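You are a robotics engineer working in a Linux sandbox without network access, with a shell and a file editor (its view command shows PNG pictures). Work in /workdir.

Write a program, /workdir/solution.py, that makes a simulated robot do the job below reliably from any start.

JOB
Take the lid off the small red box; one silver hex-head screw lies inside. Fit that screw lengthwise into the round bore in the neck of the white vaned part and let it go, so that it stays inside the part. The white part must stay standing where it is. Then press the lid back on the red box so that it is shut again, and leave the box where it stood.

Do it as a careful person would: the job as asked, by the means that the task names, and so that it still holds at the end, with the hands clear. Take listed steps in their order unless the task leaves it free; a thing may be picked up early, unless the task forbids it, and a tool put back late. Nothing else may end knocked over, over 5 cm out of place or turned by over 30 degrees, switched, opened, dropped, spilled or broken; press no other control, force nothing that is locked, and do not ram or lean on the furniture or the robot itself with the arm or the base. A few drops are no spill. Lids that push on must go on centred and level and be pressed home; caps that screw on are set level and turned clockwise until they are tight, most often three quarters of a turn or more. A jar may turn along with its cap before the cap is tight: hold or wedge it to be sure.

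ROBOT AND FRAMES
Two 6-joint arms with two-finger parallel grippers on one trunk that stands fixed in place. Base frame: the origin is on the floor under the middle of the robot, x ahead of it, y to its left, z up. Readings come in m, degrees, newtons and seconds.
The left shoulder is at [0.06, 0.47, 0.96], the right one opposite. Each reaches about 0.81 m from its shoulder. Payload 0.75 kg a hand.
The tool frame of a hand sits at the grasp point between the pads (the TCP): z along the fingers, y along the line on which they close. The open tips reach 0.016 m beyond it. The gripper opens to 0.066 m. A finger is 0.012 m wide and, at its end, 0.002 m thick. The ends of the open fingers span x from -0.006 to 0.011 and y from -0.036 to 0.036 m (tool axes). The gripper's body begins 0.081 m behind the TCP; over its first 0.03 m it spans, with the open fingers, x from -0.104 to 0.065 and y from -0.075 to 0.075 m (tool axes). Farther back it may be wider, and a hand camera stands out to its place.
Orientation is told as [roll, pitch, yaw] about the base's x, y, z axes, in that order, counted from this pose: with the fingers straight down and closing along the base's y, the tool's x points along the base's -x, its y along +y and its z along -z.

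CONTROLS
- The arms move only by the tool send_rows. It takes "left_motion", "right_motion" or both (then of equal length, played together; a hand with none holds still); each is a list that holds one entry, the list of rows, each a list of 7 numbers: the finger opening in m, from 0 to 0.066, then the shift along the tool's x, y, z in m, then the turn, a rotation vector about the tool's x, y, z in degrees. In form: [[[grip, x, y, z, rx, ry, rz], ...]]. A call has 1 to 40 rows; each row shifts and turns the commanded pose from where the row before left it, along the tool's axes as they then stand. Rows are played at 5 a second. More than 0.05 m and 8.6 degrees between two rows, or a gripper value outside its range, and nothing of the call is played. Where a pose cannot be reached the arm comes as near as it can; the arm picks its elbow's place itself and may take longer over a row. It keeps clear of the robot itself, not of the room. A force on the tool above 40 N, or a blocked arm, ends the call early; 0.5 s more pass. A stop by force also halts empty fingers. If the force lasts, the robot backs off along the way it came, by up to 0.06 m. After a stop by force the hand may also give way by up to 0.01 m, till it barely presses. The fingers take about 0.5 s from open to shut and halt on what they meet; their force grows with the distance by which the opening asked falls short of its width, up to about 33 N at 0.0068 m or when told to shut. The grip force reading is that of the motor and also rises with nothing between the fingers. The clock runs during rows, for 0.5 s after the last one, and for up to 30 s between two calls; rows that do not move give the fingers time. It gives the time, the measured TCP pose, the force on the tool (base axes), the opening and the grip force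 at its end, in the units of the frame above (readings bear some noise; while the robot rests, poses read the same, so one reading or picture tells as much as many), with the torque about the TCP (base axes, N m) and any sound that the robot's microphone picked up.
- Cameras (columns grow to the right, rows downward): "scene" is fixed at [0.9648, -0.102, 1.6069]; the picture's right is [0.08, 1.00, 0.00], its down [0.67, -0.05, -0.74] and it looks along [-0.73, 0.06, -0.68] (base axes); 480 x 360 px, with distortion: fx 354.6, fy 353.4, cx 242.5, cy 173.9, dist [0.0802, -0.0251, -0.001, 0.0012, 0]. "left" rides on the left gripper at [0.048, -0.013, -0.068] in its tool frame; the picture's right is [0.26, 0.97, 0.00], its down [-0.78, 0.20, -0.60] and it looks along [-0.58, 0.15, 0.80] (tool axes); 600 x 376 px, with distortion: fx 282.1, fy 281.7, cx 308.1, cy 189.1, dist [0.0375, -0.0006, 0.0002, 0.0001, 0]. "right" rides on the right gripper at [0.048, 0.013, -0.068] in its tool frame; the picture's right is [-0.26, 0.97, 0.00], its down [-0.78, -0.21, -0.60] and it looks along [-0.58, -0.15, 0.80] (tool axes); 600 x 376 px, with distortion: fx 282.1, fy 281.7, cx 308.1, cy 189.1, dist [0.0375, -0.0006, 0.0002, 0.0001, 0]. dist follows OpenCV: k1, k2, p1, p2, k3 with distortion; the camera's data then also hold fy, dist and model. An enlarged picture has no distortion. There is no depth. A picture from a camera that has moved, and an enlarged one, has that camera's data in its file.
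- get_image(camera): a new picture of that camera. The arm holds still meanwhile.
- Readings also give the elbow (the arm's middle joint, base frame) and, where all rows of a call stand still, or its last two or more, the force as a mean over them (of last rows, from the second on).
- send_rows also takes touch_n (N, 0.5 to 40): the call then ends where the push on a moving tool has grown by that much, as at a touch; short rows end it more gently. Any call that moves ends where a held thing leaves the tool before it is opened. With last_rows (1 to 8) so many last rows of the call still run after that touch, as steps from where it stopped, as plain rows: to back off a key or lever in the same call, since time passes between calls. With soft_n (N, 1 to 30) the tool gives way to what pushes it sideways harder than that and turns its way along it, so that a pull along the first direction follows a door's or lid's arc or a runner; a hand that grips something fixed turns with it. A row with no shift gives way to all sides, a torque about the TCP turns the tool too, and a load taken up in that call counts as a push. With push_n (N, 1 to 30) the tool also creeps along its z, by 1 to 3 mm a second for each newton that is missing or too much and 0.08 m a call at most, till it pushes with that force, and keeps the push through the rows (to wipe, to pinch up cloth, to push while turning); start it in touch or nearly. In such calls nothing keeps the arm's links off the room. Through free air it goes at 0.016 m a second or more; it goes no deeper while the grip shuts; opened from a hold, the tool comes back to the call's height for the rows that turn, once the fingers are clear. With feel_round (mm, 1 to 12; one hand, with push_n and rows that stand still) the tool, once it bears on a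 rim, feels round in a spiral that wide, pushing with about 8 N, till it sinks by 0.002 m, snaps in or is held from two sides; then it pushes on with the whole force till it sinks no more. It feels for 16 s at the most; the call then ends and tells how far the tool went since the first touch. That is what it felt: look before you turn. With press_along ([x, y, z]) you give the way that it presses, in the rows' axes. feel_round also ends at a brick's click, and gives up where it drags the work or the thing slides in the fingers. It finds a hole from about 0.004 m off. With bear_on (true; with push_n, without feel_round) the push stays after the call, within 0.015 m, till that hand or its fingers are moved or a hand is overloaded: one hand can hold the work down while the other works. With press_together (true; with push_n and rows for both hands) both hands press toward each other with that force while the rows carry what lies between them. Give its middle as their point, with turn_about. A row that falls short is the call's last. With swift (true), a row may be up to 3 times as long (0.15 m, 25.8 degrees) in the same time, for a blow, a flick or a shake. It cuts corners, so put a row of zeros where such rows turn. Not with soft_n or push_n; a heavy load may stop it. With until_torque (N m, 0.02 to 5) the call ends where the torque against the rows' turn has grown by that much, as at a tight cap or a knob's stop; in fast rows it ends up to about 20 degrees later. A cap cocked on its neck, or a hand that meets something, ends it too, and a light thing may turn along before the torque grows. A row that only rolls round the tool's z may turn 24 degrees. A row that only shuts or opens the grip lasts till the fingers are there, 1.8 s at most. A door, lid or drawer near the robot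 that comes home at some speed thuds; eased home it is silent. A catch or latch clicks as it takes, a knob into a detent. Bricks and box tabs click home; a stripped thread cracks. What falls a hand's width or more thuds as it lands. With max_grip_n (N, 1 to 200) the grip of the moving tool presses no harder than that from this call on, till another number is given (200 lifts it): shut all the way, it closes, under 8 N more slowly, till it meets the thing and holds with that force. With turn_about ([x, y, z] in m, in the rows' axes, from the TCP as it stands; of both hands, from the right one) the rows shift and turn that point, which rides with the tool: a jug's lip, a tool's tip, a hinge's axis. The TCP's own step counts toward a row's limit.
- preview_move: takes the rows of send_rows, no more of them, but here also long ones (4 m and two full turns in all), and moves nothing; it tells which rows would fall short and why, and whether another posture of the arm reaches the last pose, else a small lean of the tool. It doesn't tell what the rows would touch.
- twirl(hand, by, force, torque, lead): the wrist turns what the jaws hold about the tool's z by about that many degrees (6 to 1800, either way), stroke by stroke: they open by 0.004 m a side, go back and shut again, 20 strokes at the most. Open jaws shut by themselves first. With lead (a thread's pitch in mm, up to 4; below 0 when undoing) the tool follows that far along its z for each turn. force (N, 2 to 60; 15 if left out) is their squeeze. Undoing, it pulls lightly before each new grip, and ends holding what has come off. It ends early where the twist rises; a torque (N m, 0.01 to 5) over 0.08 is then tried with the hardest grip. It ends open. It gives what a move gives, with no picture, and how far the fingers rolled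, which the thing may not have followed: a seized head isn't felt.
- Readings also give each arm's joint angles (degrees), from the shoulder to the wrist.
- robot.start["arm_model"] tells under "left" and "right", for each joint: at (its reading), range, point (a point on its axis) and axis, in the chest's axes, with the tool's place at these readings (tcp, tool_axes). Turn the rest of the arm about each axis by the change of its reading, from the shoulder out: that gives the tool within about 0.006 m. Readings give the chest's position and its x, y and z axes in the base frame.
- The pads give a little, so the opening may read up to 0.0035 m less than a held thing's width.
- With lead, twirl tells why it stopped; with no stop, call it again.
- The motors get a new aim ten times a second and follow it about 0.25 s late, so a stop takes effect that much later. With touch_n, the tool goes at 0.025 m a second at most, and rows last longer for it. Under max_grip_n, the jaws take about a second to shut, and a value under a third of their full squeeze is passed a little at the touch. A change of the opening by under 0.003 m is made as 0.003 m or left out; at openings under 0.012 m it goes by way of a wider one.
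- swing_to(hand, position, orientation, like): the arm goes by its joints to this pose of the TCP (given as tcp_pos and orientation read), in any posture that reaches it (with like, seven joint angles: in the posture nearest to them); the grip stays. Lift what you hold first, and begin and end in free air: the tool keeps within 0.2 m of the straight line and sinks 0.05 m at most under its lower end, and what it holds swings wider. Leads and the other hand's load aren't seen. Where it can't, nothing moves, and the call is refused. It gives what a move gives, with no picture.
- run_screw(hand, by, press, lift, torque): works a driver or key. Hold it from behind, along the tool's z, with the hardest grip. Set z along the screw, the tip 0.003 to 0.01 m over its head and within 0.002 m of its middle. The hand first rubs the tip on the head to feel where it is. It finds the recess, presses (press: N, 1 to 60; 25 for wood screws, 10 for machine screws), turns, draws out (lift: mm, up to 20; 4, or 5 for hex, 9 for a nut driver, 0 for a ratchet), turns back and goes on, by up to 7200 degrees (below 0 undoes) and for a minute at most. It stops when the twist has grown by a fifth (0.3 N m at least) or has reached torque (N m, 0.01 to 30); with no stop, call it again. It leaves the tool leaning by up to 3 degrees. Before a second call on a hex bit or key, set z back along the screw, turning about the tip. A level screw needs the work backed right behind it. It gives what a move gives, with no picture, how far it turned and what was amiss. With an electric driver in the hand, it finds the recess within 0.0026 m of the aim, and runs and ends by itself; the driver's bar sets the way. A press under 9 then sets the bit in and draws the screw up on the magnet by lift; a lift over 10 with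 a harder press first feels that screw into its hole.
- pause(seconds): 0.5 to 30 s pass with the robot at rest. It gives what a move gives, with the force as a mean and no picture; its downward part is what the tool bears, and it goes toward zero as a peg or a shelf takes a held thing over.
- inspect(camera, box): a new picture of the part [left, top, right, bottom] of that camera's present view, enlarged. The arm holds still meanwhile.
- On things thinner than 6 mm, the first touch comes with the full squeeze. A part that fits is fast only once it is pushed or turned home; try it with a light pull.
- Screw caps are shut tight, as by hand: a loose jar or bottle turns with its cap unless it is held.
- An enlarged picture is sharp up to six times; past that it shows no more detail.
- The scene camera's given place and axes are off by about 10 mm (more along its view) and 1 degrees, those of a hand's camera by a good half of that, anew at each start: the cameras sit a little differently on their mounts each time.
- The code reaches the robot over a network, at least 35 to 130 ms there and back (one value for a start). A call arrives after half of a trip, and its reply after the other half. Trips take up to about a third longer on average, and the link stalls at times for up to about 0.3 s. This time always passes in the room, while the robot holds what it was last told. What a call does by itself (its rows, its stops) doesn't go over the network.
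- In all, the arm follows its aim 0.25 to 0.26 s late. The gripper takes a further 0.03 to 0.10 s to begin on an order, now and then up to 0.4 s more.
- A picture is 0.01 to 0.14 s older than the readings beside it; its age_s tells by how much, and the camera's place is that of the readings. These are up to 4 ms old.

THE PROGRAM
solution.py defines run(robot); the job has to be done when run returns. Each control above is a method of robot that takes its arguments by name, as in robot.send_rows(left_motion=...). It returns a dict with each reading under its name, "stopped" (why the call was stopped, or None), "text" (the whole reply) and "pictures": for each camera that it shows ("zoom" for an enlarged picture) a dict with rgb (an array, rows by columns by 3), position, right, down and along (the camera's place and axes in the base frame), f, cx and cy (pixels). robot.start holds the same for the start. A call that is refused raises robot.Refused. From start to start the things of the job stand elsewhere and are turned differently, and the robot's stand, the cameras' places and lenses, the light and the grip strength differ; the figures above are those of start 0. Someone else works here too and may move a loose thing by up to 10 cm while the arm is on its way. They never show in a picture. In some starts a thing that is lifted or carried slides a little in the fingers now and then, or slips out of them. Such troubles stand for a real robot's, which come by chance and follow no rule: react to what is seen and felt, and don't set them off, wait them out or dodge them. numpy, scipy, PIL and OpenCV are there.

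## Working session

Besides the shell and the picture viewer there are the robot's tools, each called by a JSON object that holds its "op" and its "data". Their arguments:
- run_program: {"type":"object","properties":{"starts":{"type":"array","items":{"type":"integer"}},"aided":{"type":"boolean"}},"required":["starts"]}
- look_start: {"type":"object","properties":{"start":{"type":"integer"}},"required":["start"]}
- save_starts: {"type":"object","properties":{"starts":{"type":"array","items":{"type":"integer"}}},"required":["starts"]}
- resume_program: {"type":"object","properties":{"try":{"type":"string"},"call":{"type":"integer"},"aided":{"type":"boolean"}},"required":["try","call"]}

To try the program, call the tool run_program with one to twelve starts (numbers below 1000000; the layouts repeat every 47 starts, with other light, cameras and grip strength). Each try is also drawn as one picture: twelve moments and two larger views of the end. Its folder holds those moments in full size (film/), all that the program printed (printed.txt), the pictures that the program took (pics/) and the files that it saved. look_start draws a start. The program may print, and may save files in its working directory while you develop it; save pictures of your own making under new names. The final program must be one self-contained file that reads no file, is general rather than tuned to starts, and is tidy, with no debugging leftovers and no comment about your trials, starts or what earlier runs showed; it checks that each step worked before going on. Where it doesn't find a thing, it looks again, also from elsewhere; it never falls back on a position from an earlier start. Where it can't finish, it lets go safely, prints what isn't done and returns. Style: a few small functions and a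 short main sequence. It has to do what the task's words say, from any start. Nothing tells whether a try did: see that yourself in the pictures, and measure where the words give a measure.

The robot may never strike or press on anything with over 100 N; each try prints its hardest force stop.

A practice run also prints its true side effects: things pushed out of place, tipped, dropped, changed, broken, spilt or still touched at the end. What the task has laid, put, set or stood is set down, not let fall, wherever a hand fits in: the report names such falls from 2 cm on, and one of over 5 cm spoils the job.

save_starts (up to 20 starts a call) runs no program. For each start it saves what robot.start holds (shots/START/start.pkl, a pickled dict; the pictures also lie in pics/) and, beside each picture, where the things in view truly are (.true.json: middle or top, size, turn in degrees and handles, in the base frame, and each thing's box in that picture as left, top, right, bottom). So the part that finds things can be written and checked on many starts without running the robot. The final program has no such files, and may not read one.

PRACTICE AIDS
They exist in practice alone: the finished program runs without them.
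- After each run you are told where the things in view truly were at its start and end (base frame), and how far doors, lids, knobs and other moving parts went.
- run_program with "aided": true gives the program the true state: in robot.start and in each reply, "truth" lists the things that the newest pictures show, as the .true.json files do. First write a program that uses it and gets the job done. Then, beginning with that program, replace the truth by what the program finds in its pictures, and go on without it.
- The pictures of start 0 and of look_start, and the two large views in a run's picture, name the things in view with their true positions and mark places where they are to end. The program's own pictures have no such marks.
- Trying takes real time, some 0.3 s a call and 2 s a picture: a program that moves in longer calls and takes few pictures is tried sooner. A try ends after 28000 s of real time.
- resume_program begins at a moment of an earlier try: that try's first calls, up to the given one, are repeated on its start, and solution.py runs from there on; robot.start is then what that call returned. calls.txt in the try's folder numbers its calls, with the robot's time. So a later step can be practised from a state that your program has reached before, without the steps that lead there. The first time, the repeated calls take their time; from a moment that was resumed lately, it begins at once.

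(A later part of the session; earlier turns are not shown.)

{"op": "run_program", "data": {"starts": [0,2,3,4,5,6], "aided": true}}

```text
start 0: the program ran to its end; ended at 463 s after 192 calls; force stops 0; side effects: none; picture: runs/095_start0/film.png
truly, at the start (base frame, m): parts box middle [0.43, 0.073, 0.802], turned -90.0 degrees; calibration master middle [0.367, 0.327, 0.86], turned 79.0 degrees; parts box lid middle [0.43, 0.073, 0.835], turned -90.0 degrees; wing nut middle [0.37, 0.423, 0.79], turned -90.0 degrees
truly, at the end (base frame, m): parts box middle [0.449, 0.076, 0.802], turned -93.0 degrees; boxed bolt middle [0.397, 0.259, 0.835], turned -113.0 degrees; calibration master middle [0.4, 0.261, 0.86], turned 79.0 degrees; wing nut middle [0.37, 0.423, 0.79], turned -90.0 degrees; parts box lid middle [0.514, 0.237, 0.79], turned -93.0 degrees
truly, parts that move: spray can button slides from 0 (shut) to 4 (open) mm: -0 at the start, -0 to -0 on the way, -0 at the end
 W(400.0 261.0 860.0 y79 t0)
145   located box left [28.3  7.3] -1.9 [-0.   0.2  0.   0.4  0.   0.1] ('off', array([-1.7,  0.6]))
152   at screw left -1 [ 2.1 -2.   3.9] B(451.0 75.0 802.0 y-93 t0) L(514.0 237.0 790.0 y-93 t0) S(472.0 76.0 790.0 y-89 t120) W(400.0 261.0 860.0 y79 t0)
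155   gripped screw 0.0085 B(450.0 76.0 802.0 y-93 t0) L(514.0 237.0 790.0 y-93 t0) S(472.0 76.0 791.0 y-83 t121) W(400.0 261.0 860.0 y79 t0)
158    no mouth 0.14
160    mouth [397.1 261.7 940.2] 0.4 0.88
fit_screw: the white part has been moved
160      B(449.0 76.0 802.0 y-93 t0) L(514.0 237.0 790.0 y-93 t0) S(360.0 401.0 1083.0 y-2 t139) W(400.0 261.0 860.0 y79 t0)
165    mouth [398.2 263.6 939.9] 0.55 0.65
167    mouth [399.2 264.8 940.5] 0.67 0.54
170   over bore 0.014 B(449.0 76.0 802.0 y-93 t0) L(514.0 237.0 790.0 y-93 t0) S(409.0 262.0 994.0 y-42 t85) W(400.0 261.0 860.0 y79 t0)
172   in bore 0.0083 [-0.2  0.4 -0.2] B(449.0 76.0 802.0 y-93 t0) L(514.0 237.0 790.0 y-93 t0) S(407.0 261.0 967.0 y-36 t85) W(400.0 261.0 860.0 y79 t0)
179    mouth [397.8 263.6 943.2] 0.59 0.49
179    bore -0.22 0.37 85.95798 66.832535
179   seen True B(449.0 76.0 802.0 y-93 t0) L(514.0 237.0 790.0 y-93 t0) S(397.0 259.0 835.0 y-113 t86) W(400.0 261.0 860.0 y79 t0)
180 done fit_screw B(449.0 76.0 802.0 y-93 t0) L(514.0 237.0 790.0 y-93 t0) S(397.0 259.0 835.0 y-113 t86) W(400.0 261.0 860.0 y79 t0)
put_lid_on: no hand reaches both the lid and the box
180      B(449.0 76.0 802.0 y-93 t0) L(514.0 237.0 790.0 y-93 t0) S(397.0 259.0 835.0 y-113 t86) W(400.0 261.0 860.0 y79 t0)
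put_lid_on: no hand reaches both the lid and the box
182      B(449.0 76.0 802.0 y-93 t0) L(514.0 237.0 790.0 y-93 t0) S(397.0 259.0 835.0 y-113 t86) W(400.0 261.0 860.0 y79 t0)
put_lid_on: no hand reaches both the lid and the box
184      B(449.0 76.0 802.0 y-93 t0) L(514.0 237.0 790.0 y-93 t0) S(397.0 259.0 835.0 y-113 t86) W(400.0 261.0 860.0 y79 t0)
put_lid_on: no hand reaches both the lid and the box
186      B(449.0 76.0 802.0 y-93 t0) L(514.0 237.0 790.0 y-93 t0) S(397.0 259.0 835.0 y-113 t86) W(400.0 261.0 860.0 y79 t0)
put_lid_on: no hand reaches both the lid and the box
188      B(449.0 76.0 802.0 y-93 t0) L(514.0 237.0 790.0 y-93 t0) S(397.0 259.0 835.0 y-113 t86) W(400.0 261.0 860.0 y79 t0)
put_lid_on: no hand reaches both the lid and the box
190      B(449.0 76.0 802.0 y-93 t0) L(514.0 237.0 790.0 y-93 t0) S(397.0 259.0 835.0 y-113 t86) W(400.0 261.0 860.0 y79 t0)
Not done: put_lid_on
cpu 19 sim 462.5 calls 192

start 2: the program ran to its end; ended at 679 s after 286 calls; force stops 0; side effects: none; picture: runs/095_start2/film.png
truly, at the start (base frame, m): parts box middle [0.43, 0.11, 0.802], turned -90.0 degrees; calibration master middle [0.466, 0.252, 0.86], turned -6.0 degrees; green data cable middle [0.604, 0.341, 1.241]; data plug middle [0.6, 0.276, 1.226], turned -120.0 degrees; grey trigger cable middle [0.604, 0.332, 1.27]; black link cable middle [0.657, 0.439, 1.161]; trigger plug middle [0.609, 0.281, 1.268], turned -120.0 degrees; camera box data socket middle [0.629, 0.259, 1.226], slid to -0.0 (shut 0.0, open 0.0); camera box trigger socket middle [0.637, 0.265, 1.268], slid to 0.0 (shut 0.0, open 0.0); wing nut middle [0.37, 0.46, 0.79], turned -90.0 degrees; black scanner lead middle [0.712, 0.497, 0.937]; spray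 can button middle [0.605, 0.665, 0.927], slid to -0.0 (shut 0.0, open 0.004); scanner box middle [0.755, 0.292, 1.23], turned -120.0 degrees; parts box lid middle [0.43, 0.11, 0.835], turned -90.0 degrees; matting spray can middle [0.605, 0.665, 0.848], turned -90.0 degrees
truly, at the end (base frame, m): parts box middle [0.435, 0.116, 0.802], turned -89.0 degrees; calibration master middle [0.466, 0.252, 0.86], turned -6.0 degrees; green data cable middle [0.604, 0.341, 1.241]; data plug middle [0.6, 0.276, 1.226], turned -120.0 degrees; wing nut middle [0.37, 0.46, 0.79], turned -90.0 degrees; grey trigger cable middle [0.604, 0.332, 1.27]; trigger plug middle [0.609, 0.281, 1.268], turned -120.0 degrees; camera box data socket middle [0.629, 0.259, 1.226], slid to -0.0 (shut 0.0, open 0.0); black link cable middle [0.657, 0.439, 1.161]; camera box trigger socket middle [0.637, 0.265, 1.268], slid to 0.0 (shut 0.0, open 0.0)
truly, parts that move: camera box data socket slides from 0 (shut) to 0 (open) mm: -0 at the start, -0 to -0 on the way, -0 at the end; camera box trigger socket slides from 0 (shut) to 0 (open) mm: 0 at the start, 0 to 0 on the way, 0 at the end; spray can button slides from 0 (shut) to 4 (open) mm: -0 at the start, -0 to -0 on the way, -0 at the end

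234   press 9 B(436.0 116.0 804.0 y-90 t2) L(441.0 111.0 836.0 y-88 t2) S(465.0 252.0 834.0 y-63 t94) W(466.0 252.0 860.0 y-6 t0)
235   press 13 B(436.0 116.0 803.0 y-90 t1) L(441.0 111.0 836.0 y-88 t2) S(465.0 252.0 834.0 y-63 t94) W(466.0 252.0 860.0 y-6 t0)
236   press 18 B(436.0 116.0 803.0 y-90 t1) L(441.0 112.0 836.0 y-88 t2) S(465.0 252.0 834.0 y-63 t94) W(466.0 252.0 860.0 y-6 t0)
put_lid_on: the lid did not snap on
236      B(436.0 116.0 803.0 y-90 t1) L(441.0 112.0 836.0 y-88 t2) S(465.0 252.0 834.0 y-63 t94) W(466.0 252.0 860.0 y-6 t0)
240 held lid [-1.6  0.8  0.6] [-1.7 -3.6 -1.5] [0.2 1.2 4.5]
240     route left 5
243   lid laid [-100.  220.] B(436.0 117.0 802.0 y-90 t0) L(345.0 330.0 794.0 y-87 t4) S(465.0 252.0 834.0 y-63 t94) W(466.0 252.0 860.0 y-6 t0)
249    mouth [470.2 251.7 940.8] 0.31 0.93
249     route left 3
251   located box left [-29.9   2.6] -0.1 [-0.3  0.   0.1  3.7  2.5  0. ] ('off', array([-15.5,  -5. ]))
251     route left 2
254    mouth [470.7 251.1 939.1] 0.48 0.77
256   located lid left [ 1.2 -1.8] 1.4 [ 0.  -0.1 -0.1 -0.2 -0.  -0. ] ('off', array([ 5.7, -1.4]))
261   at handle left [ 0.9 -0.9  0.9]
263   gripped lid 0.0488 B(436.0 117.0 802.0 y-90 t0) L(346.0 328.0 790.0 y-87 t0) S(465.0 252.0 834.0 y-63 t94) W(466.0 252.0 860.0 y-6 t0)
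264     route left 4
267 held lid [-0.4  0.2 -0.6] [-0.   0.4  0.2] [0.1 0.2 0.3]
270   over box [ 1.  -0.5  8. ] B(436.0 116.0 802.0 y-90 t0) L(429.0 113.0 843.0 y-91 t5) S(465.0 252.0 834.0 y-63 t94) W(466.0 252.0 860.0 y-6 t0)
272   press 5 B(436.0 116.0 802.0 y-90 t0) L(429.0 111.0 836.0 y-90 t3) S(465.0 252.0 834.0 y-63 t94) W(466.0 252.0 860.0 y-6 t0)
273   press 9 B(435.0 116.0 802.0 y-89 t0) L(429.0 111.0 835.0 y-90 t0) S(465.0 252.0 834.0 y-63 t94) W(466.0 252.0 860.0 y-6 t0)
274   press 13 B(435.0 116.0 802.0 y-89 t0) L(429.0 111.0 835.0 y-90 t0) S(465.0 252.0 834.0 y-63 t94) W(466.0 252.0 860.0 y-6 t0)
275   press 18 B(435.0 116.0 802.0 y-89 t0) L(429.0 111.0 835.0 y-90 t0) S(465.0 252.0 834.0 y-63 t94) W(466.0 252.0 860.0 y-6 t0)
put_lid_on: the lid did not snap on
275      B(435.0 116.0 802.0 y-89 t0) L(429.0 111.0 835.0 y-90 t0) S(465.0 252.0 834.0 y-63 t94) W(466.0 252.0 860.0 y-6 t0)
279 held lid [-1.4  0.   0.6] [-0.1  3.7  0.5] [0.2 0.4 6.7]
279     route left 2
281   lid laid [120.  20.] B(435.0 116.0 802.0 y-89 t0) L(550.0 135.0 794.0 y-90 t4) S(465.0 252.0 834.0 y-63 t94) W(466.0 252.0 860.0 y-6 t0)
284     route left 5
Not done: put_lid_on
cpu 28 sim 678.6 calls 286

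start 3: the program ran to its end; ended at 624 s after 261 calls; force stops 0; side effects: red box was pushed out of place; picture: runs/095_start3/film.png
truly, at the start (base frame, m): parts box middle [0.48, -0.289, 0.802], turned -90.0 degrees; calibration master middle [0.512, 0.006, 0.86], turned -34.0 degrees; parts box lid middle [0.48, -0.289, 0.835], turned -90.0 degrees; green data cable middle [0.654, 0.291, 1.241]; grey trigger cable middle [0.654, 0.282, 1.27]; data plug middle [0.65, 0.226, 1.226], turned -120.0 degrees; trigger plug middle [0.659, 0.231, 1.268], turned -120.0 degrees
truly, at the end (base frame, m): parts box middle [0.472, -0.2, 0.802], turned -71.0 degrees; boxed bolt middle [0.504, -0.003, 0.919], turned -29.0 degrees; calibration master middle [0.512, 0.006, 0.86], turned -34.0 degrees; green data cable middle [0.654, 0.291, 1.241]; data plug middle [0.65, 0.226, 1.226], turned -120.0 degrees; grey trigger cable middle [0.654, 0.282, 1.27]; trigger plug middle [0.659, 0.231, 1.268], turned -120.0 degrees; camera box data socket middle [0.679, 0.209, 1.226], slid to -0.0 (shut 0.0, open 0.0)
truly, parts that move: camera box data socket slides from 0 (shut) to 0 (open) mm: -0 at the start, -0 to -0 on the way, -0 at the end; camera box trigger socket slides from 0 (shut) to 0 (open) mm: 0 at the start, 0 to 0 on the way, 0 at the end
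ght 2
165    streak 0.0583 0.0123 1274
165 screw True [9.8 3.9] -34.6 B(471.0 -203.0 802.0 y-72 t0) L(585.0 -295.0 790.0 y-99 t0) S~(504.0 -3.0 919.0 y-29 t89) W(512.0 6.0 860.0 y-34 t0)
165     route right 2
166     route right 2
168    mouth [522.   -2.6 944.4] 0.48 0.82
170   located box right [ 0.2 -2.9] 0.3 [ 0.  -0.   0.2 -0.1  0.9 -0. ] ('off', array([  0.3, -11.5]))
177   at screw right -1 [2.7 1.  2.8] B(472.0 -202.0 802.0 y-71 t0) L(585.0 -295.0 790.0 y-99 t0) S~(504.0 -3.0 919.0 y-29 t89) W(512.0 6.0 860.0 y-34 t0)
180   gripped screw 0.0 B(473.0 -202.0 802.0 y-71 t0) L(585.0 -295.0 790.0 y-99 t0) S~(504.0 -3.0 919.0 y-29 t89) W(512.0 6.0 860.0 y-34 t0)
fit_screw: the fingers missed the screw
180      B(473.0 -202.0 802.0 y-71 t0) L(585.0 -295.0 790.0 y-99 t0) S~(504.0 -3.0 919.0 y-29 t89) W(512.0 6.0 860.0 y-34 t0)
185     route right 3
188     route right 2
191    streak 0.0122 0.0086 391
193    streak 0.0292 0.0166 302
195    streak 0.0584 0.0035 161
195    streak 0.0093 0.0086 72
195     route right 2
211    streak 0.0113 0.0095 81
fit_screw: the left hand does not reach
211      B(473.0 -202.0 802.0 y-71 t0) L~(585.0 -295.0 790.0 y-99 t0) S~(504.0 -3.0 919.0 y-29 t89) W(512.0 6.0 860.0 y-34 t0)
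213     route right 2
215    streak 0.0437 0.0122 1034
215    streak 0.0115 0.01 407
217    streak 0.043 0.0152 907
217     route right 2
220    streak 0.0094 0.0086 86
220     route right 2
235    streak 0.0108 0.0095 75
fit_screw: the left hand does not reach
235      B(473.0 -202.0 802.0 y-71 t0) L~(585.0 -295.0 790.0 y-99 t0) S~(504.0 -3.0 919.0 y-29 t89) W(512.0 6.0 860.0 y-34 t0)
237     route right 2
239    streak 0.0459 0.0127 1097
239 screw True [13.7  9. ] -34.7 B(473.0 -202.0 802.0 y-71 t0) L(585.0 -295.0 790.0 y-99 t0) S~(504.0 -3.0 919.0 y-29 t89) W(512.0 6.0 860.0 y-34 t0)
239     route right 3
242    mouth [520.9  -4.8 944.7] 0.48 0.55
244   located box right [-1.5  2.3] -0.4 [ 0.  -0.   0.1  0.5  0.7  0.2] ('off', array([ 0.7, -7.1]))
251   at screw right -1 [1.6 1.4 2.3] B(476.0 -200.0 802.0 y-71 t0) L(585.0 -295.0 790.0 y-99 t0) S~(504.0 -3.0 919.0 y-29 t89) W(512.0 6.0 860.0 y-34 t0)
254   gripped screw 0.0 B(477.0 -200.0 802.0 y-71 t0) L(585.0 -295.0 790.0 y-99 t0) S~(504.0 -3.0 919.0 y-29 t89) W(512.0 6.0 860.0 y-34 t0)
fit_screw: the fingers missed the screw
254      B(477.0 -200.0 802.0 y-71 t0) L(585.0 -295.0 790.0 y-99 t0) S~(504.0 -3.0 919.0 y-29 t89) W(512.0 6.0 860.0 y-34 t0)
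Not done: fit_screw
cpu 29 sim 624.1 calls 261

start 4: the program ran to its end; ended at 653 s after 302 calls; force stops 0; side effects: none; picture: runs/095_start4/film.png
truly, at the start (base frame, m): parts box middle [0.43, -0.064, 0.802], turned -90.0 degrees; calibration master middle [0.486, 0.24, 0.86], turned 27.0 degrees; parts box lid middle [0.43, -0.064, 0.835], turned -90.0 degrees; wing nut middle [0.37, 0.286, 0.79], turned -90.0 degrees; data plug middle [0.6, 0.326, 1.226], turned -120.0 degrees; swirler casting middle [0.61, -0.085, 0.86], turned 170.0 degrees; green data cable middle [0.604, 0.391, 1.241]
truly, at the end (base frame, m): parts box middle [0.442, -0.069, 0.802], turned -91.0 degrees; boxed bolt middle [0.485, 0.246, 0.835], turned 99.0 degrees; calibration master middle [0.486, 0.24, 0.86], turned 27.0 degrees; wing nut middle [0.37, 0.286, 0.79], turned -90.0 degrees; data plug middle [0.6, 0.326, 1.226], turned -120.0 degrees; green data cable middle [0.604, 0.391, 1.241]; parts box lid middle [0.442, -0.069, 0.835], turned -91.0 degrees
   located box right [-36.2   0.1] -0.3 [-0.2 -0.3 -0.   4.8  3.6  0. ] ('off', array([-27.7,   5.2]))
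put_lid_on: the box is not where it was
254      B(441.0 -69.0 802.0 y-90 t0) L(440.0 -216.0 790.0 y-90 t0) S(485.0 246.0 835.0 y99 t82) W(486.0 240.0 860.0 y27 t0)
259   located box right [37.  -0.8] 0.1 [-0.1 -0.1 -0.3 -0.6 -0.9  0. ] ('off', array([9.2, 4.4]))
put_lid_on: the box is not where it was
259      B(441.0 -69.0 802.0 y-90 t0) L(440.0 -216.0 790.0 y-90 t0) S(485.0 246.0 835.0 y99 t82) W(486.0 240.0 860.0 y27 t0)
264   located box right [-35.6   0.3] -0.0 [-0.3 -0.3  0.1  4.6  3.4  0. ] ('off', array([-26.4,   4.7]))
put_lid_on: the box is not where it was
264      B(441.0 -69.0 802.0 y-90 t0) L(440.0 -216.0 790.0 y-90 t0) S(485.0 246.0 835.0 y99 t82) W(486.0 240.0 860.0 y27 t0)
269   located box right [36.1  0.2] -0.0 [-0.1 -0.  -0.3 -0.6 -1.  -0. ] ('off', array([9.7, 4.9]))
put_lid_on: the box is not where it was
269      B(441.0 -69.0 802.0 y-90 t0) L(440.0 -216.0 790.0 y-90 t0) S(485.0 246.0 835.0 y99 t82) W(486.0 240.0 860.0 y27 t0)
274   located box right [-35.1  -0.5] 0.0 [-0.3 -0.3  0.1  4.4  3.4  0. ] ('off', array([-25.4,   4.4]))
put_lid_on: the box is not where it was
274      B(441.0 -69.0 802.0 y-90 t0) L(440.0 -216.0 790.0 y-90 t0) S(485.0 246.0 835.0 y99 t82) W(486.0 240.0 860.0 y27 t0)
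279   located box right [33.3  1.4] 0.0 [-0.  -0.1 -0.3 -0.4 -0.8 -0. ] ('off', array([8. , 5.8]))
281   located lid right [ 3.6 -1.8] 0.8 [ 0.1 -0.3 -0.1 -0.3  0.2  0. ] ('off', array([3.3, 2.3]))
286   at handle right [0.5 1.1 0.4]
288   gripped lid 0.049 B(441.0 -69.0 802.0 y-90 t0) L(441.0 -216.0 790.0 y-90 t0) S(485.0 246.0 835.0 y99 t82) W(486.0 240.0 860.0 y27 t0)
289     route right 2
291 held lid [-0.9  0.3 -4. ] [-0.5  0.3  0. ] [0.1 0.1 0.2]
294   over box [-0.4 -0.3  6.7] B(441.0 -69.0 802.0 y-90 t0) L(443.0 -69.0 841.0 y-91 t1) S(485.0 246.0 835.0 y99 t82) W(486.0 240.0 860.0 y27 t0)
   TEXT 296 heard: snap
296   press 5 B(442.0 -69.0 802.0 y-91 t0) L(442.0 -69.0 835.0 y-91 t0) S(485.0 246.0 835.0 y99 t82) W(486.0 240.0 860.0 y27 t0)
299 done put_lid_on B(442.0 -69.0 802.0 y-91 t0) L(442.0 -69.0 835.0 y-91 t0) S(485.0 246.0 835.0 y99 t82) W(486.0 240.0 860.0 y27 t0)
301   located box right [-21.6   0.6] -0.5 [-0.3 -0.4  0.1  3.5  1.7  0. ] ('off', array([-14.7,   6.4]))
301 done put_box_back B(442.0 -69.0 802.0 y-91 t0) L(442.0 -69.0 835.0 y-91 t0) S(485.0 246.0 835.0 y99 t82) W(486.0 240.0 860.0 y27 t0)
cpu 20 sim 652.7 calls 302

start 5: the program ran to its end; ended at 483 s after 195 calls; force stops 0; side effects: none; picture: runs/095_start5/film.png
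truly, at the start (base frame, m): parts box middle [0.43, 0.116, 0.802], turned -90.0 degrees; calibration master middle [0.376, 0.307, 0.86], turned 61.0 degrees; data plug middle [0.6, 0.326, 1.226], turned -120.0 degrees; trigger plug middle [0.609, 0.331, 1.268], turned -120.0 degrees; camera box data socket middle [0.629, 0.309, 1.226], slid to -0.0 (shut 0.0, open 0.0); camera box trigger socket middle [0.637, 0.315, 1.268], slid to 0.0 (shut 0.0, open 0.0); wing nut middle [0.37, 0.466, 0.79], turned -90.0 degrees; parts box lid middle [0.43, 0.116, 0.835], turned -90.0 degrees; scanner box middle [0.755, 0.342, 1.23], turned -120.0 degrees; black scanner lead middle [0.712, 0.547, 0.937]; batch card middle [0.6, -0.67, 0.891], turned -85.0 degrees
truly, at the end (base frame, m): parts box middle [0.434, 0.124, 0.802], turned -90.0 degrees; calibration master middle [0.42, 0.259, 0.86], turned 60.0 degrees; green data cable middle [0.604, 0.391, 1.241]; wing nut middle [0.37, 0.466, 0.79], turned -90.0 degrees; grey trigger cable middle [0.604, 0.382, 1.27]; trigger plug middle [0.609, 0.331, 1.268], turned -120.0 degrees; camera box trigger socket middle [0.637, 0.315, 1.268], slid to 0.0 (shut 0.0, open 0.0)
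truly, parts that move: camera box data socket slides from 0 (shut) to 0 (open) mm: -0 at the start, -0 to -0 on the way, -0 at the end; camera box trigger socket slides from 0 (shut) to 0 (open) mm: 0 at the start, 0 to 0 on the way, 0 at the end
it was
144      B(433.0 124.0 802.0 y-90 t0) L(343.0 -43.0 790.0 y-90 t0) S(418.0 256.0 834.0 y-142 t94) W(420.0 259.0 860.0 y60 t0)
145     route left 2
149    mouth [424.  268.8 938.4] 0.36 0.99
149     route left 2
151   located box left [37.1  8.8] -2.0 [-0.1 -0.4 -0.  -0.5  0.5  0. ] ('off', array([12.6, 14.4]))
put_lid_on: the box is not where it was
151      B(433.0 124.0 802.0 y-90 t0) L(343.0 -43.0 790.0 y-90 t0) S(418.0 256.0 834.0 y-142 t94) W(420.0 259.0 860.0 y60 t0)
156    mouth [424.2 268.8 938.9] 0.34 0.98
156     route left 2
158   located box left [-36.6  -7.9] 2.0 [-0.2 -0.3  0.   5.4  4.7  0. ] ('off', array([-23.9,   6.5]))
put_lid_on: the box is not where it was
158      B(433.0 124.0 802.0 y-90 t0) L(343.0 -43.0 790.0 y-90 t0) S(418.0 256.0 834.0 y-142 t94) W(420.0 259.0 860.0 y60 t0)
159     route left 2
163    mouth [424.5 268.6 938.9] 0.34 0.98
163     route left 3
166   located box left [33.4 10.3] -2.2 [-0.1 -0.5 -0.1 -0.3  1.4  0. ] ('off', array([ 9.4, 16.8]))
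168   located lid left [ 2.7 -0.6] -0.2 [ 0.1 -0.  -0.  -0.3 -0.  -0. ] ('off', array([15.9,  5.8]))
172   at handle left [-0.1 -0.1  0.7]
174   gripped lid 0.0488 B(433.0 124.0 802.0 y-90 t0) L(343.0 -44.0 791.0 y-90 t0) S(418.0 256.0 834.0 y-142 t94) W(420.0 259.0 860.0 y60 t0)
175     route left 2
177 held lid [-2.5  1.1  0.2] [-1.8 -1.1 -1.5] [0.4 0.7 1.6]
180   over box [ 0.3 -0.5  6.5] B(433.0 125.0 802.0 y-90 t0) L(437.0 125.0 836.0 y-88 t1) S(418.0 256.0 834.0 y-142 t94) W(420.0 259.0 860.0 y60 t0)
182   press 5 B(434.0 123.0 802.0 y-90 t0) L(438.0 123.0 835.0 y-89 t0) S(418.0 256.0 834.0 y-142 t94) W(420.0 259.0 860.0 y60 t0)
183   press 9 B(434.0 123.0 802.0 y-90 t0) L(438.0 123.0 835.0 y-89 t0) S(418.0 256.0 834.0 y-142 t94) W(420.0 259.0 860.0 y60 t0)
184   press 13 B(434.0 123.0 802.0 y-90 t0) L(438.0 123.0 835.0 y-89 t0) S(418.0 256.0 834.0 y-142 t94) W(420.0 259.0 860.0 y60 t0)
185   press 18 B(434.0 123.0 802.0 y-90 t0) L(438.0 123.0 835.0 y-89 t0) S(418.0 256.0 834.0 y-142 t94) W(420.0 259.0 860.0 y60 t0)
put_lid_on: the lid did not snap on
185      B(434.0 123.0 802.0 y-90 t0) L(438.0 123.0 835.0 y-89 t0) S(418.0 256.0 834.0 y-142 t94) W(420.0 259.0 860.0 y60 t0)
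189 held lid [-3.4  2.1  1.7] [-3.7 -2.6 -3.1] [0.7 1.7 3.9]
189     route left 2
191   lid laid [ -80. -120.] B(434.0 124.0 802.0 y-90 t0) L(359.0 6.0 793.0 y-55 t3) S(418.0 256.0 834.0 y-142 t94) W(420.0 259.0 860.0 y60 t0)
194     route left 2
Not done: put_lid_on
cpu 17 sim 482.7 calls 195

start 6: the program ran to its end; ended at 611 s after 222 calls; force stops 0; side effects: none; picture: runs/095_start6/film.png
truly, at the start (base frame, m): parts box middle [0.43, -0.024, 0.802], turned -90.0 degrees; calibration master middle [0.465, 0.121, 0.86], turned -125.0 degrees; parts box lid middle [0.43, -0.024, 0.835], turned -90.0 degrees; data plug middle [0.6, 0.176, 1.226], turned -120.0 degrees; green data cable middle [0.604, 0.241, 1.241]; wing nut middle [0.37, 0.326, 0.79], turned -90.0 degrees; swirler casting middle [0.62, -0.095, 0.86], turned -170.0 degrees
truly, at the end (base frame, m): parts box middle [0.428, -0.018, 0.802], turned -91.0 degrees; calibration master middle [0.443, 0.122, 0.86], turned -122.0 degrees; wing nut middle [0.37, 0.326, 0.79], turned -90.0 degrees; green data cable middle [0.604, 0.241, 1.241]; data plug middle [0.6, 0.176, 1.226], turned -120.0 degrees; parts box lid middle [0.354, 0.131, 0.79], turned -92.0 degrees; spray can button middle [0.605, 0.565, 0.927], slid to -0.0 (shut 0.0, open 0.004)
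truly, parts that move: spray can button slides from 0 (shut) to 4 (open) mm: -0 at the start, -0 to -0 on the way, -0 at the end
y-122 t0)
121   gripped screw 0.0087 B(428.0 -18.0 802.0 y-91 t0) L(354.0 131.0 790.0 y-92 t0) S(440.0 -17.0 793.0 y-86 t3) W(443.0 122.0 860.0 y-122 t0)
122     route right 2
125    mouth [447.5 124.6 942.6] 0.65 0.48
127    mouth [445.5 123.7 942.8] 0.66 0.48
130   over bore 0.008 B(428.0 -18.0 802.0 y-91 t0) L(354.0 131.0 790.0 y-92 t0) S(443.0 125.0 982.0 y-136 t89) W(443.0 122.0 860.0 y-122 t0)
132   in bore 0.0087 [-1.  -1.2 -8.8] B(428.0 -18.0 802.0 y-91 t0) L(354.0 131.0 790.0 y-92 t0) S(441.0 122.0 951.0 y-128 t88) W(443.0 122.0 860.0 y-122 t0)
fit_screw: the screw did not enter the bore
133      B(428.0 -18.0 802.0 y-91 t0) L(354.0 131.0 790.0 y-92 t0) S(441.0 122.0 951.0 y-128 t88) W(443.0 122.0 860.0 y-122 t0)
136     route right 3
141    mouth [447.5 124.7 942.8] 0.63 0.46
143    mouth [445.4 124.1 942.8] 0.66 0.45
fit_screw: the bore is not to be seen
143      B(428.0 -18.0 802.0 y-91 t0) L(354.0 131.0 790.0 y-92 t0) S(388.0 51.0 968.0 y-103 t71) W(443.0 122.0 860.0 y-122 t0)
146     route right 2
151    mouth [447.4 124.8 943.1] 0.65 0.44
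153    mouth [448.1 124.8 942.5] 0.48 0.39
156    mouth [447.3 124.1 941.5] 0.61 0.57
159    mouth [445.7 124.1 942.8] 0.67 0.48
162   over bore 0.008 B(428.0 -18.0 802.0 y-91 t0) L(354.0 131.0 790.0 y-92 t0) S(444.0 128.0 974.0 y74 t96) W(443.0 122.0 860.0 y-122 t0)
163   in bore 0.0084 [-0.2 -0.6 -0.2] B(428.0 -18.0 802.0 y-91 t0) L(354.0 131.0 790.0 y-92 t0) S(444.0 129.0 956.0 y71 t96) W(443.0 122.0 860.0 y-122 t0)
fit_screw: the right hand does not reach
168      B(428.0 -18.0 802.0 y-91 t0) L(354.0 131.0 790.0 y-92 t0) S(441.0 126.0 835.0 y160 t85) W(443.0 122.0 860.0 y-122 t0)
170     route right 2
174    streak 0.0431 0.0019 163
174    streak 0.0112 0.0102 295
176    streak 0.047 0.0021 165
179    streak 0.5599 0.0316 964
179    streak 26.5186 0.1718 1222
179    streak 0.011 0.0096 99
188    streak 0.0358 0.0289 301
195    streak 0.0095 0.0077 70
fit_screw: the left hand does not reach
195      B(428.0 -18.0 802.0 y-91 t0) L(354.0 131.0 790.0 y-92 t0) S~(441.0 126.0 835.0 y160 t85) W(443.0 122.0 860.0 y-122 t0)
199    streak 0.0302 0.0012 70
201     route right 2
204    streak 4.9062 0.0823 357
213    streak 0.2439 0.0377 939
213    streak 0.0346 0.0289 302
220    streak 0.0206 0.015 168
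fit_screw: the left hand does not reach
220      B(428.0 -18.0 802.0 y-91 t0) L(354.0 131.0 790.0 y-92 t0) S~(441.0 126.0 835.0 y160 t85) W(443.0 122.0 860.0 y-122 t0)
Not done: fit_screw
cpu 20 sim 611.4 calls 222
```

```bash
cd /workdir; wc -l dev/src/*.py dev/debug.py; cat dev/src/a_base.py
```

```text
  331 dev/src/a_base.py
  248 dev/src/b_see.py
  196 dev/src/c_room.py
  135 dev/src/d_plan.py
  151 dev/src/e_look.py
  298 dev/src/f_job.py
   46 dev/debug.py
 1405 total
"""Open the red box, drop its screw into the bore of the white part, and shut the box again."""
import re
from functools import cache
from itertools import islice, product

import cv2
import numpy as np
from numpy.linalg import inv, norm
from scipy.ndimage import distance_transform_edt, map_coordinates
from scipy.optimize import least_squares
from scipy.spatial import cKDTree
from scipy.spatial.transform import Rotation

TABLE = 0.78                          # height of the bench; all lengths in m
BOX = np.array([0.0375, 0.055, 0.045])    # half width, half length, height
LID = np.array([0.0395, 0.057, 0.003])
HANDLE = np.array([0.005, 0.025, 0.020])
FLOOR, WALL = 0.004, 0.003            # thickness of the box's floor and walls
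SCREW, HEAD = 0.058, 0.017            # the screw's length, and its head across the flats
PART_TOP, NECK, BORE = TABLE + 0.16, 0.029, 0.0215
OPEN, PINCH = 0.066, 0.022            # openings of the fingers: wide, and round the screw
TIP = np.array([0.003, 0.0, 0.016])   # middle of the fingertips in the tool frame
X, Y, Z = np.eye(3)
DOWN = np.diag([-1.0, 1.0, -1.0])     # the tool's axes with the fingers straight down
STIFFNESS = np.degrees([2.9, 4.3, 4.5, 1.05, 0.95, 1.0])    # of the joints, in N m/rad


class Trouble(Exception):
    """A step did not work out; it may be tried again."""


# ---------------------------------------------------------------- geometry

def frame(rotation=np.eye(3), position=(0, 0, 0)):
    pose = np.eye(4)
    pose[:3, :3], pose[:3, 3] = rotation, position
    return pose


def turn(axis, degrees):
    return cv2.Rodrigues(np.radians(degrees) * np.asarray(axis, float))[0]


def spin(rotation):
    return Rotation.from_matrix(rotation).as_rotvec()


def shifted(pose, by):
    return frame(pose[:3, :3], pose[:3, 3] + by)


def apply(pose, points):
    return np.asarray(points) @ pose[:3, :3].T + pose[:3, 3]


def standing(x, y, yaw=0.0, z=TABLE):
    return frame(turn(Z, yaw), (x, y, z))


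def yaw_of(pose):
    return np.degrees(np.arctan2(pose[1, 0], pose[0, 0]))


def distance(a, b):
    return norm(a[:3, 3] - b[:3, 3])


def pointing(azimuth, lean, roll=0.0):
    """Tool axes with the fingers leaning out of the vertical toward an azimuth."""
    return turn(Z, azimuth) @ turn(Y, -lean) @ DOWN @ turn(Z, roll)


def tip_at(rotation, point):
    return frame(rotation, point - rotation @ TIP)


def between(a, b, share):
    w = spin(a[:3, :3].T @ b[:3, :3])
    return frame(a[:3, :3] @ cv2.Rodrigues(w * share)[0], a[:3, 3] + share * (b[:3, 3] - a[:3, 3]))


def steps(a, b, length, degrees):
    angle = np.degrees(norm(spin(a[:3, :3].T @ b[:3, :3])))
    n = int(max(distance(a, b) / length, angle / degrees)) + 1
    return [between(a, b, (i + 1) / n) for i in range(n)]


# ---------------------------------------------------------------- the arms

class Hand:
    """One arm. q is what its motors read; pose is where the tool truly is, once calibrated."""

    def __init__(self, name, start, call):
        self.name, self.call = name, call
        model, joints = start["arm_model"][name], [0, 1, 3, 4, 5, 6]
        chest = frame(np.transpose(start["chest axes"]), start["chest position"])
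        self.points = apply(chest, np.array(model["point"])[joints])
        axes = np.array(model["axis"])[joints] @ chest[:3, :3].T
        self.axes = axes / norm(axes, axis=1, keepdims=True)
        self.twists = np.zeros((6, 4, 4))
        self.twists[:, :3, :3] = np.cross(np.eye(3), self.axes[:, None])
        self.twists[:, :3, 3] = np.cross(self.points, self.axes)
        self.rest = np.radians(model["at"])[joints]
        self.limits = np.radians(model["range"])[joints]
        self.tool = chest @ frame(Rotation.from_matrix(np.transpose(model["tool_axes"])).as_matrix(), model["tcp"])
        self.side = np.sign(self.points[1, 1])
        self.error = self.usual_error = np.zeros(6)
        self.thing, self.hold = None, frame()    # what the fingers hold, and its pose in the tool frame
        self.read(start)
        self.aim, self.grip = self.fk(self.q), OPEN
        self.mount = inv(self.aim) @ camera_pose(start["pictures"][name])
        self.camera = self.mount

    def links(self, q):
        a = (q - self.rest)[:, None, None]
        links = np.eye(4) + np.sin(a) * self.twists + (1 - np.cos(a)) * (self.twists @ self.twists)
        for i in range(1, 6):
            links[i] = links[i - 1] @ links[i]
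        return links

    def fk(self, q):
        return self.links(q)[5] @ self.tool

    def pivots(self, q):
        links = self.links(q)
        rotate = lambda v: np.einsum("nij,nj->ni", links[:, :3, :3], v)
        return rotate(self.points) + links[:, :3, 3], rotate(self.axes)

    def jacobian(self, q, point):
        points, axes = self.pivots(q)
        return np.vstack([np.cross(axes, point - points).T, axes.T])

    def ik(self, goal, q):
        for _ in range(40):
            pose = self.fk(q)
            miss = np.r_[goal[:3, 3] - pose[:3, 3], spin(goal[:3, :3] @ pose[:3, :3].T)]
            if norm(miss) < 1e-5:
                break
            J = self.jacobian(q, pose[:3, 3])
            step = np.linalg.solve(J.T @ J + 1e-5 * np.eye(6), J.T @ miss)
            q = q + step * min(1, 0.4 / np.abs(step).max())
        return q

    def lags(self, q):
        """How far each joint rests from its command under the hand's weight, and trails it by friction."""
        load = self.jacobian(q, apply(self.fk(q), -0.13 * Z))[2]
        return (np.radians([0, 0.27, -0.38, 0, 0, 0] + [0, 3.6, 0, 6, 2.8, 0] * load),
                np.radians([0.21, 0.17, 0.54, 0.18, 0.3, 0.25] + [0, 2.26, 0, 3.2, 0, 0] * np.abs(load)))

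    def reaches(self, goal, stretch=0.592):
        return 0.25 < norm(goal[:3, 3] - 0.2 * goal[:3, 2] - self.points[1]) < stretch

    def azimuth(self, point):
        return np.degrees(np.arctan2(point[1] - self.points[1, 1], point[0] - self.points[1, 0]))

    def posture(self, goal):
        """True joint angles for a pose, elbow up and forearm little rolled; None if there are none."""
        if not self.reaches(goal):
            return None
        base = np.radians(self.azimuth(goal[:3, 3] - 0.2 * goal[:3, 2])) * self.axes[0, 2]
        for bend, roll in product((1.0, -0.5), (0, 2, -2)):
            q = self.ik(goal, np.array([base, 0.4, 1.4, 0, bend, roll]))
            if np.cos(q[3]) < 0:
                q[3:] = q[3] + np.pi, -q[4], q[5] + np.pi
            q = (q + np.pi) % (2 * np.pi) - np.pi
            if np.abs(self.fk(q) - goal).max() < 1e-3 and q[2] > 0.3:
                return q if np.all((self.limits - (q - self.usual_error)[:, None]) * [-1, 1] > 0.1) else None
        return None

    def read(self, reply):
        value = lambda key: reply[f"{self.name}_{key}"]
        rotation = Rotation.from_euler("xyz", value("orientation"), degrees=True).as_matrix() @ DOWN
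        self.q = self.ik(frame(rotation, value("tcp_pos")), np.radians(np.delete(value("joint angles"), 2)))
        self.width = value("width")
        if self.width < 0.003:
            self.thing = None

    @property
    def angles(self):
        return self.q + self.error

    @property
    def pose(self):
        return self.fk(self.angles)

    @property
    def load(self):
        return apply(self.hold, POINTS[self.thing])

    @property
    def command(self):
        return self.ik(self.aim, self.q)

    def settle(self, q):
        """Let the robot itself swing to these joint readings, so that the commanded pose is known again."""
        self.aim = self.fk(q)
        orientation = Rotation.from_matrix(self.aim[:3, :3] @ DOWN).as_euler("xyz", degrees=True)
        self.call("swing_to", hand=self.name, position=self.aim[:3, 3].tolist(), orientation=orientation.tolist(),
                  like=np.insert(np.degrees(q), 2, 0).tolist())

    def play(self, path, **options):
        """Lead the commanded pose along a path of joint angles."""
        rows = []
        for q in path:
            for pose in steps(self.aim, self.fk(q), 0.045, 8):
                step, self.aim = inv(self.aim) @ pose, pose
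                rows.append([self.grip, *step[:3, 3].tolist(), *np.degrees(spin(step[:3, :3])).tolist()])
        for first in range(0, len(rows), 40):
            reply = self.call("send_rows", **{f"{self.name}_motion": [rows[first:first + 40]]}, **options)
            if reply["stopped"]:
                self.aim = self.fk(self.q)
                raise Trouble(reply["stopped"])
            if "out of reach" in reply["text"]:
                self.settle(self.q)
                raise Trouble(f"the {self.name} arm fell short of its way")

    def move(self, goal, step=0.02, trim=0):
        """Go straight to a pose, leading each joint by its lag; then trim what is left, so many times."""
        q, lag, path = self.q, self.command - self.q, []
        for pose in steps(self.pose, goal, step, 250 * step):
            last, q = q, self.ik(pose, q + self.error) - self.error
            sag, friction = self.lags(q)
            lag = lag + np.clip(np.abs(q - last) / 7e-4, 0, 1) * (sag + friction * np.sign(q - last) - lag)
            path.append(q + lag)
        self.play(path)
        for _ in range(trim):
            if distance(self.pose, goal) < 0.0007:
                break
            miss, lag = q - self.q, self.command - self.q
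            lead = np.where(miss > 0, np.maximum(lag, sag + 0.7 * friction), np.minimum(lag, sag - 0.7 * friction))
            self.play([np.where(np.abs(miss) > 5e-4, q + lead, self.q + lag)])

    def swing(self, *postures):
        """Go by the joints through these postures."""
        path, last = [self.command], self.q
        for q in np.array(postures) - self.error:
            sag, friction = self.lags(q)
            end, last = q + sag + friction * np.sign(q - last), q
            path += list(np.linspace(path[-1], end, int(np.abs(end - path[-1]).sum() / 0.12) + 2))
        self.play(path[2:])

    def pushing(self, force, point):
        """How far the command must lead the joints for the hand to exert this force at a point."""
        bend = self.jacobian(self.angles, point)[:3].T @ force / STIFFNESS
        sag, friction = self.lags(self.q)
        return bend + sag + friction * np.clip(bend / 0.005, -1, 1)

    def relax(self):
        self.play([self.q + self.lags(self.q)[0]])

    def jaws(self, width):
        if width != self.grip:
            self.grip = width
            self.play([self.command])

    def look(self):
        return View(self.call("get_image", camera=self.name)["pictures"][self.name], self)


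# ---------------------------------------------------------------- pictures

def camera_pose(picture):
    axes = np.transpose([picture["right"], picture["down"], picture["along"]])
    return frame(Rotation.from_matrix(axes).as_matrix(), picture["position"])


class View:
    """A hand camera's picture, freed of distortion, with the joint angles at which it was taken."""

    def __init__(self, picture, hand):
        f = picture["f"]
        self.K = np.array([[f, 0, picture["cx"]], [0, picture.get("fy", f), picture["cy"]], [0, 0, 1]])
        self.size = np.array(picture["rgb"].shape[1::-1])
        maps = cv2.initUndistortRectifyMap(self.K, np.array(picture.get("dist", [0.0] * 5)), None, self.K,
                                           self.size.tolist(), cv2.CV_32FC1)
        self.rgb = cv2.remap(picture["rgb"].astype(np.float32), *maps, cv2.INTER_LINEAR, borderMode=cv2.BORDER_REPLICATE)
        self.grey = cv2.GaussianBlur(self.rgb[..., 1], (0, 0), 0.7)
        self.valid = (np.min(maps, 0) > 2) & (maps[0] < self.size[0] - 3) & (maps[1] < self.size[1] - 3)
        self.hand, self.width = hand, hand.width
        self.q = hand.ik(camera_pose(picture) @ inv(hand.mount), hand.q)

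    @property
    def pose(self):
        return self.hand.fk(self.q + self.hand.error) @ self.hand.camera

    def project(self, points, pose=None):
        p = apply(inv(self.pose if pose is None else pose), points) @ self.K.T
        return p[..., :2] / np.maximum(p[..., 2:], 0.005)

    def onto(self, pixels, z):
        """Where the rays of these pixels meet the level plane at height z."""
        pose = self.pose
        rays = np.c_[pixels, np.ones(len(pixels))] @ (pose[:3, :3] @ inv(self.K)).T
        return pose[:3, 3] + rays * (z - pose[2, 3]) / np.minimum(rays[:, 2:], -1e-3)

    def covered(self, points, margin=2):
        """Mask of what a convex body, given by its points, covers of the picture."""
        mask, points = np.zeros(self.valid.shape, np.uint8), points[apply(inv(self.pose), points)[:, 2] > 0.015]
        if len(points) > 2:
            cv2.fillConvexPoly(mask, cv2.convexHull(self.project(points).astype(np.int32)), 1)
        return cv2.dilate(mask, np.ones((2 * margin + 1,) * 2)) > 0

    def clear(self, bodies=()):
        """Mask of the pixels that are hidden neither by this hand's fingers nor by the given bodies."""
        tool = self.pose @ inv(self.hand.camera)
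        fingers = [self.covered(apply(tool, finger_points(self.width, [side]))) for side in (1, -1)]
        return self.valid & ~np.any(fingers + [self.covered(body, 6) for body in bodies], 0)


def sample(image, pixels, order=1):
    return map_coordinates(image.astype(np.float32), [pixels[..., 1], pixels[..., 0]], order=order)


def normals_of(tangents):
    return tangents[..., ::-1] * [1, -1] / (norm(tangents, axis=-1, keepdims=True) + 1e-9)


def fit_edges(grey, usable, contour, x, spread):
    """Adjust x till a contour lies on dark-to-bright edges; gives x and the share of it that does."""
    first = x
    for reach in (5, 3, 2):
        pixels, normals = contour(x)
        probes = pixels[:, None] + normals[:, None] * np.arange(-reach, reach + 0.1, 0.25)[:, None]
        rise = sample(grey, probes + 0.7 * normals[:, None]) - sample(grey, probes - 0.7 * normals[:, None])
        found = probes[np.arange(len(pixels)), rise.argmax(1)]
        good = (rise.max(1) > 4) & (sample(usable, probes, 0).min(1) > 0)
        misses = lambda y: ((contour(y)[0] - found) * normals).sum(1)[good]
        x = least_squares(lambda y: np.r_[misses(y), 0.5 * (y - first) / spread], x,
                          loss="cauchy", f_scale=0.5, x_scale=spread, max_nfev=15).x
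    return x, (np.abs(misses(x)) < 0.8).sum() / len(pixels)
```

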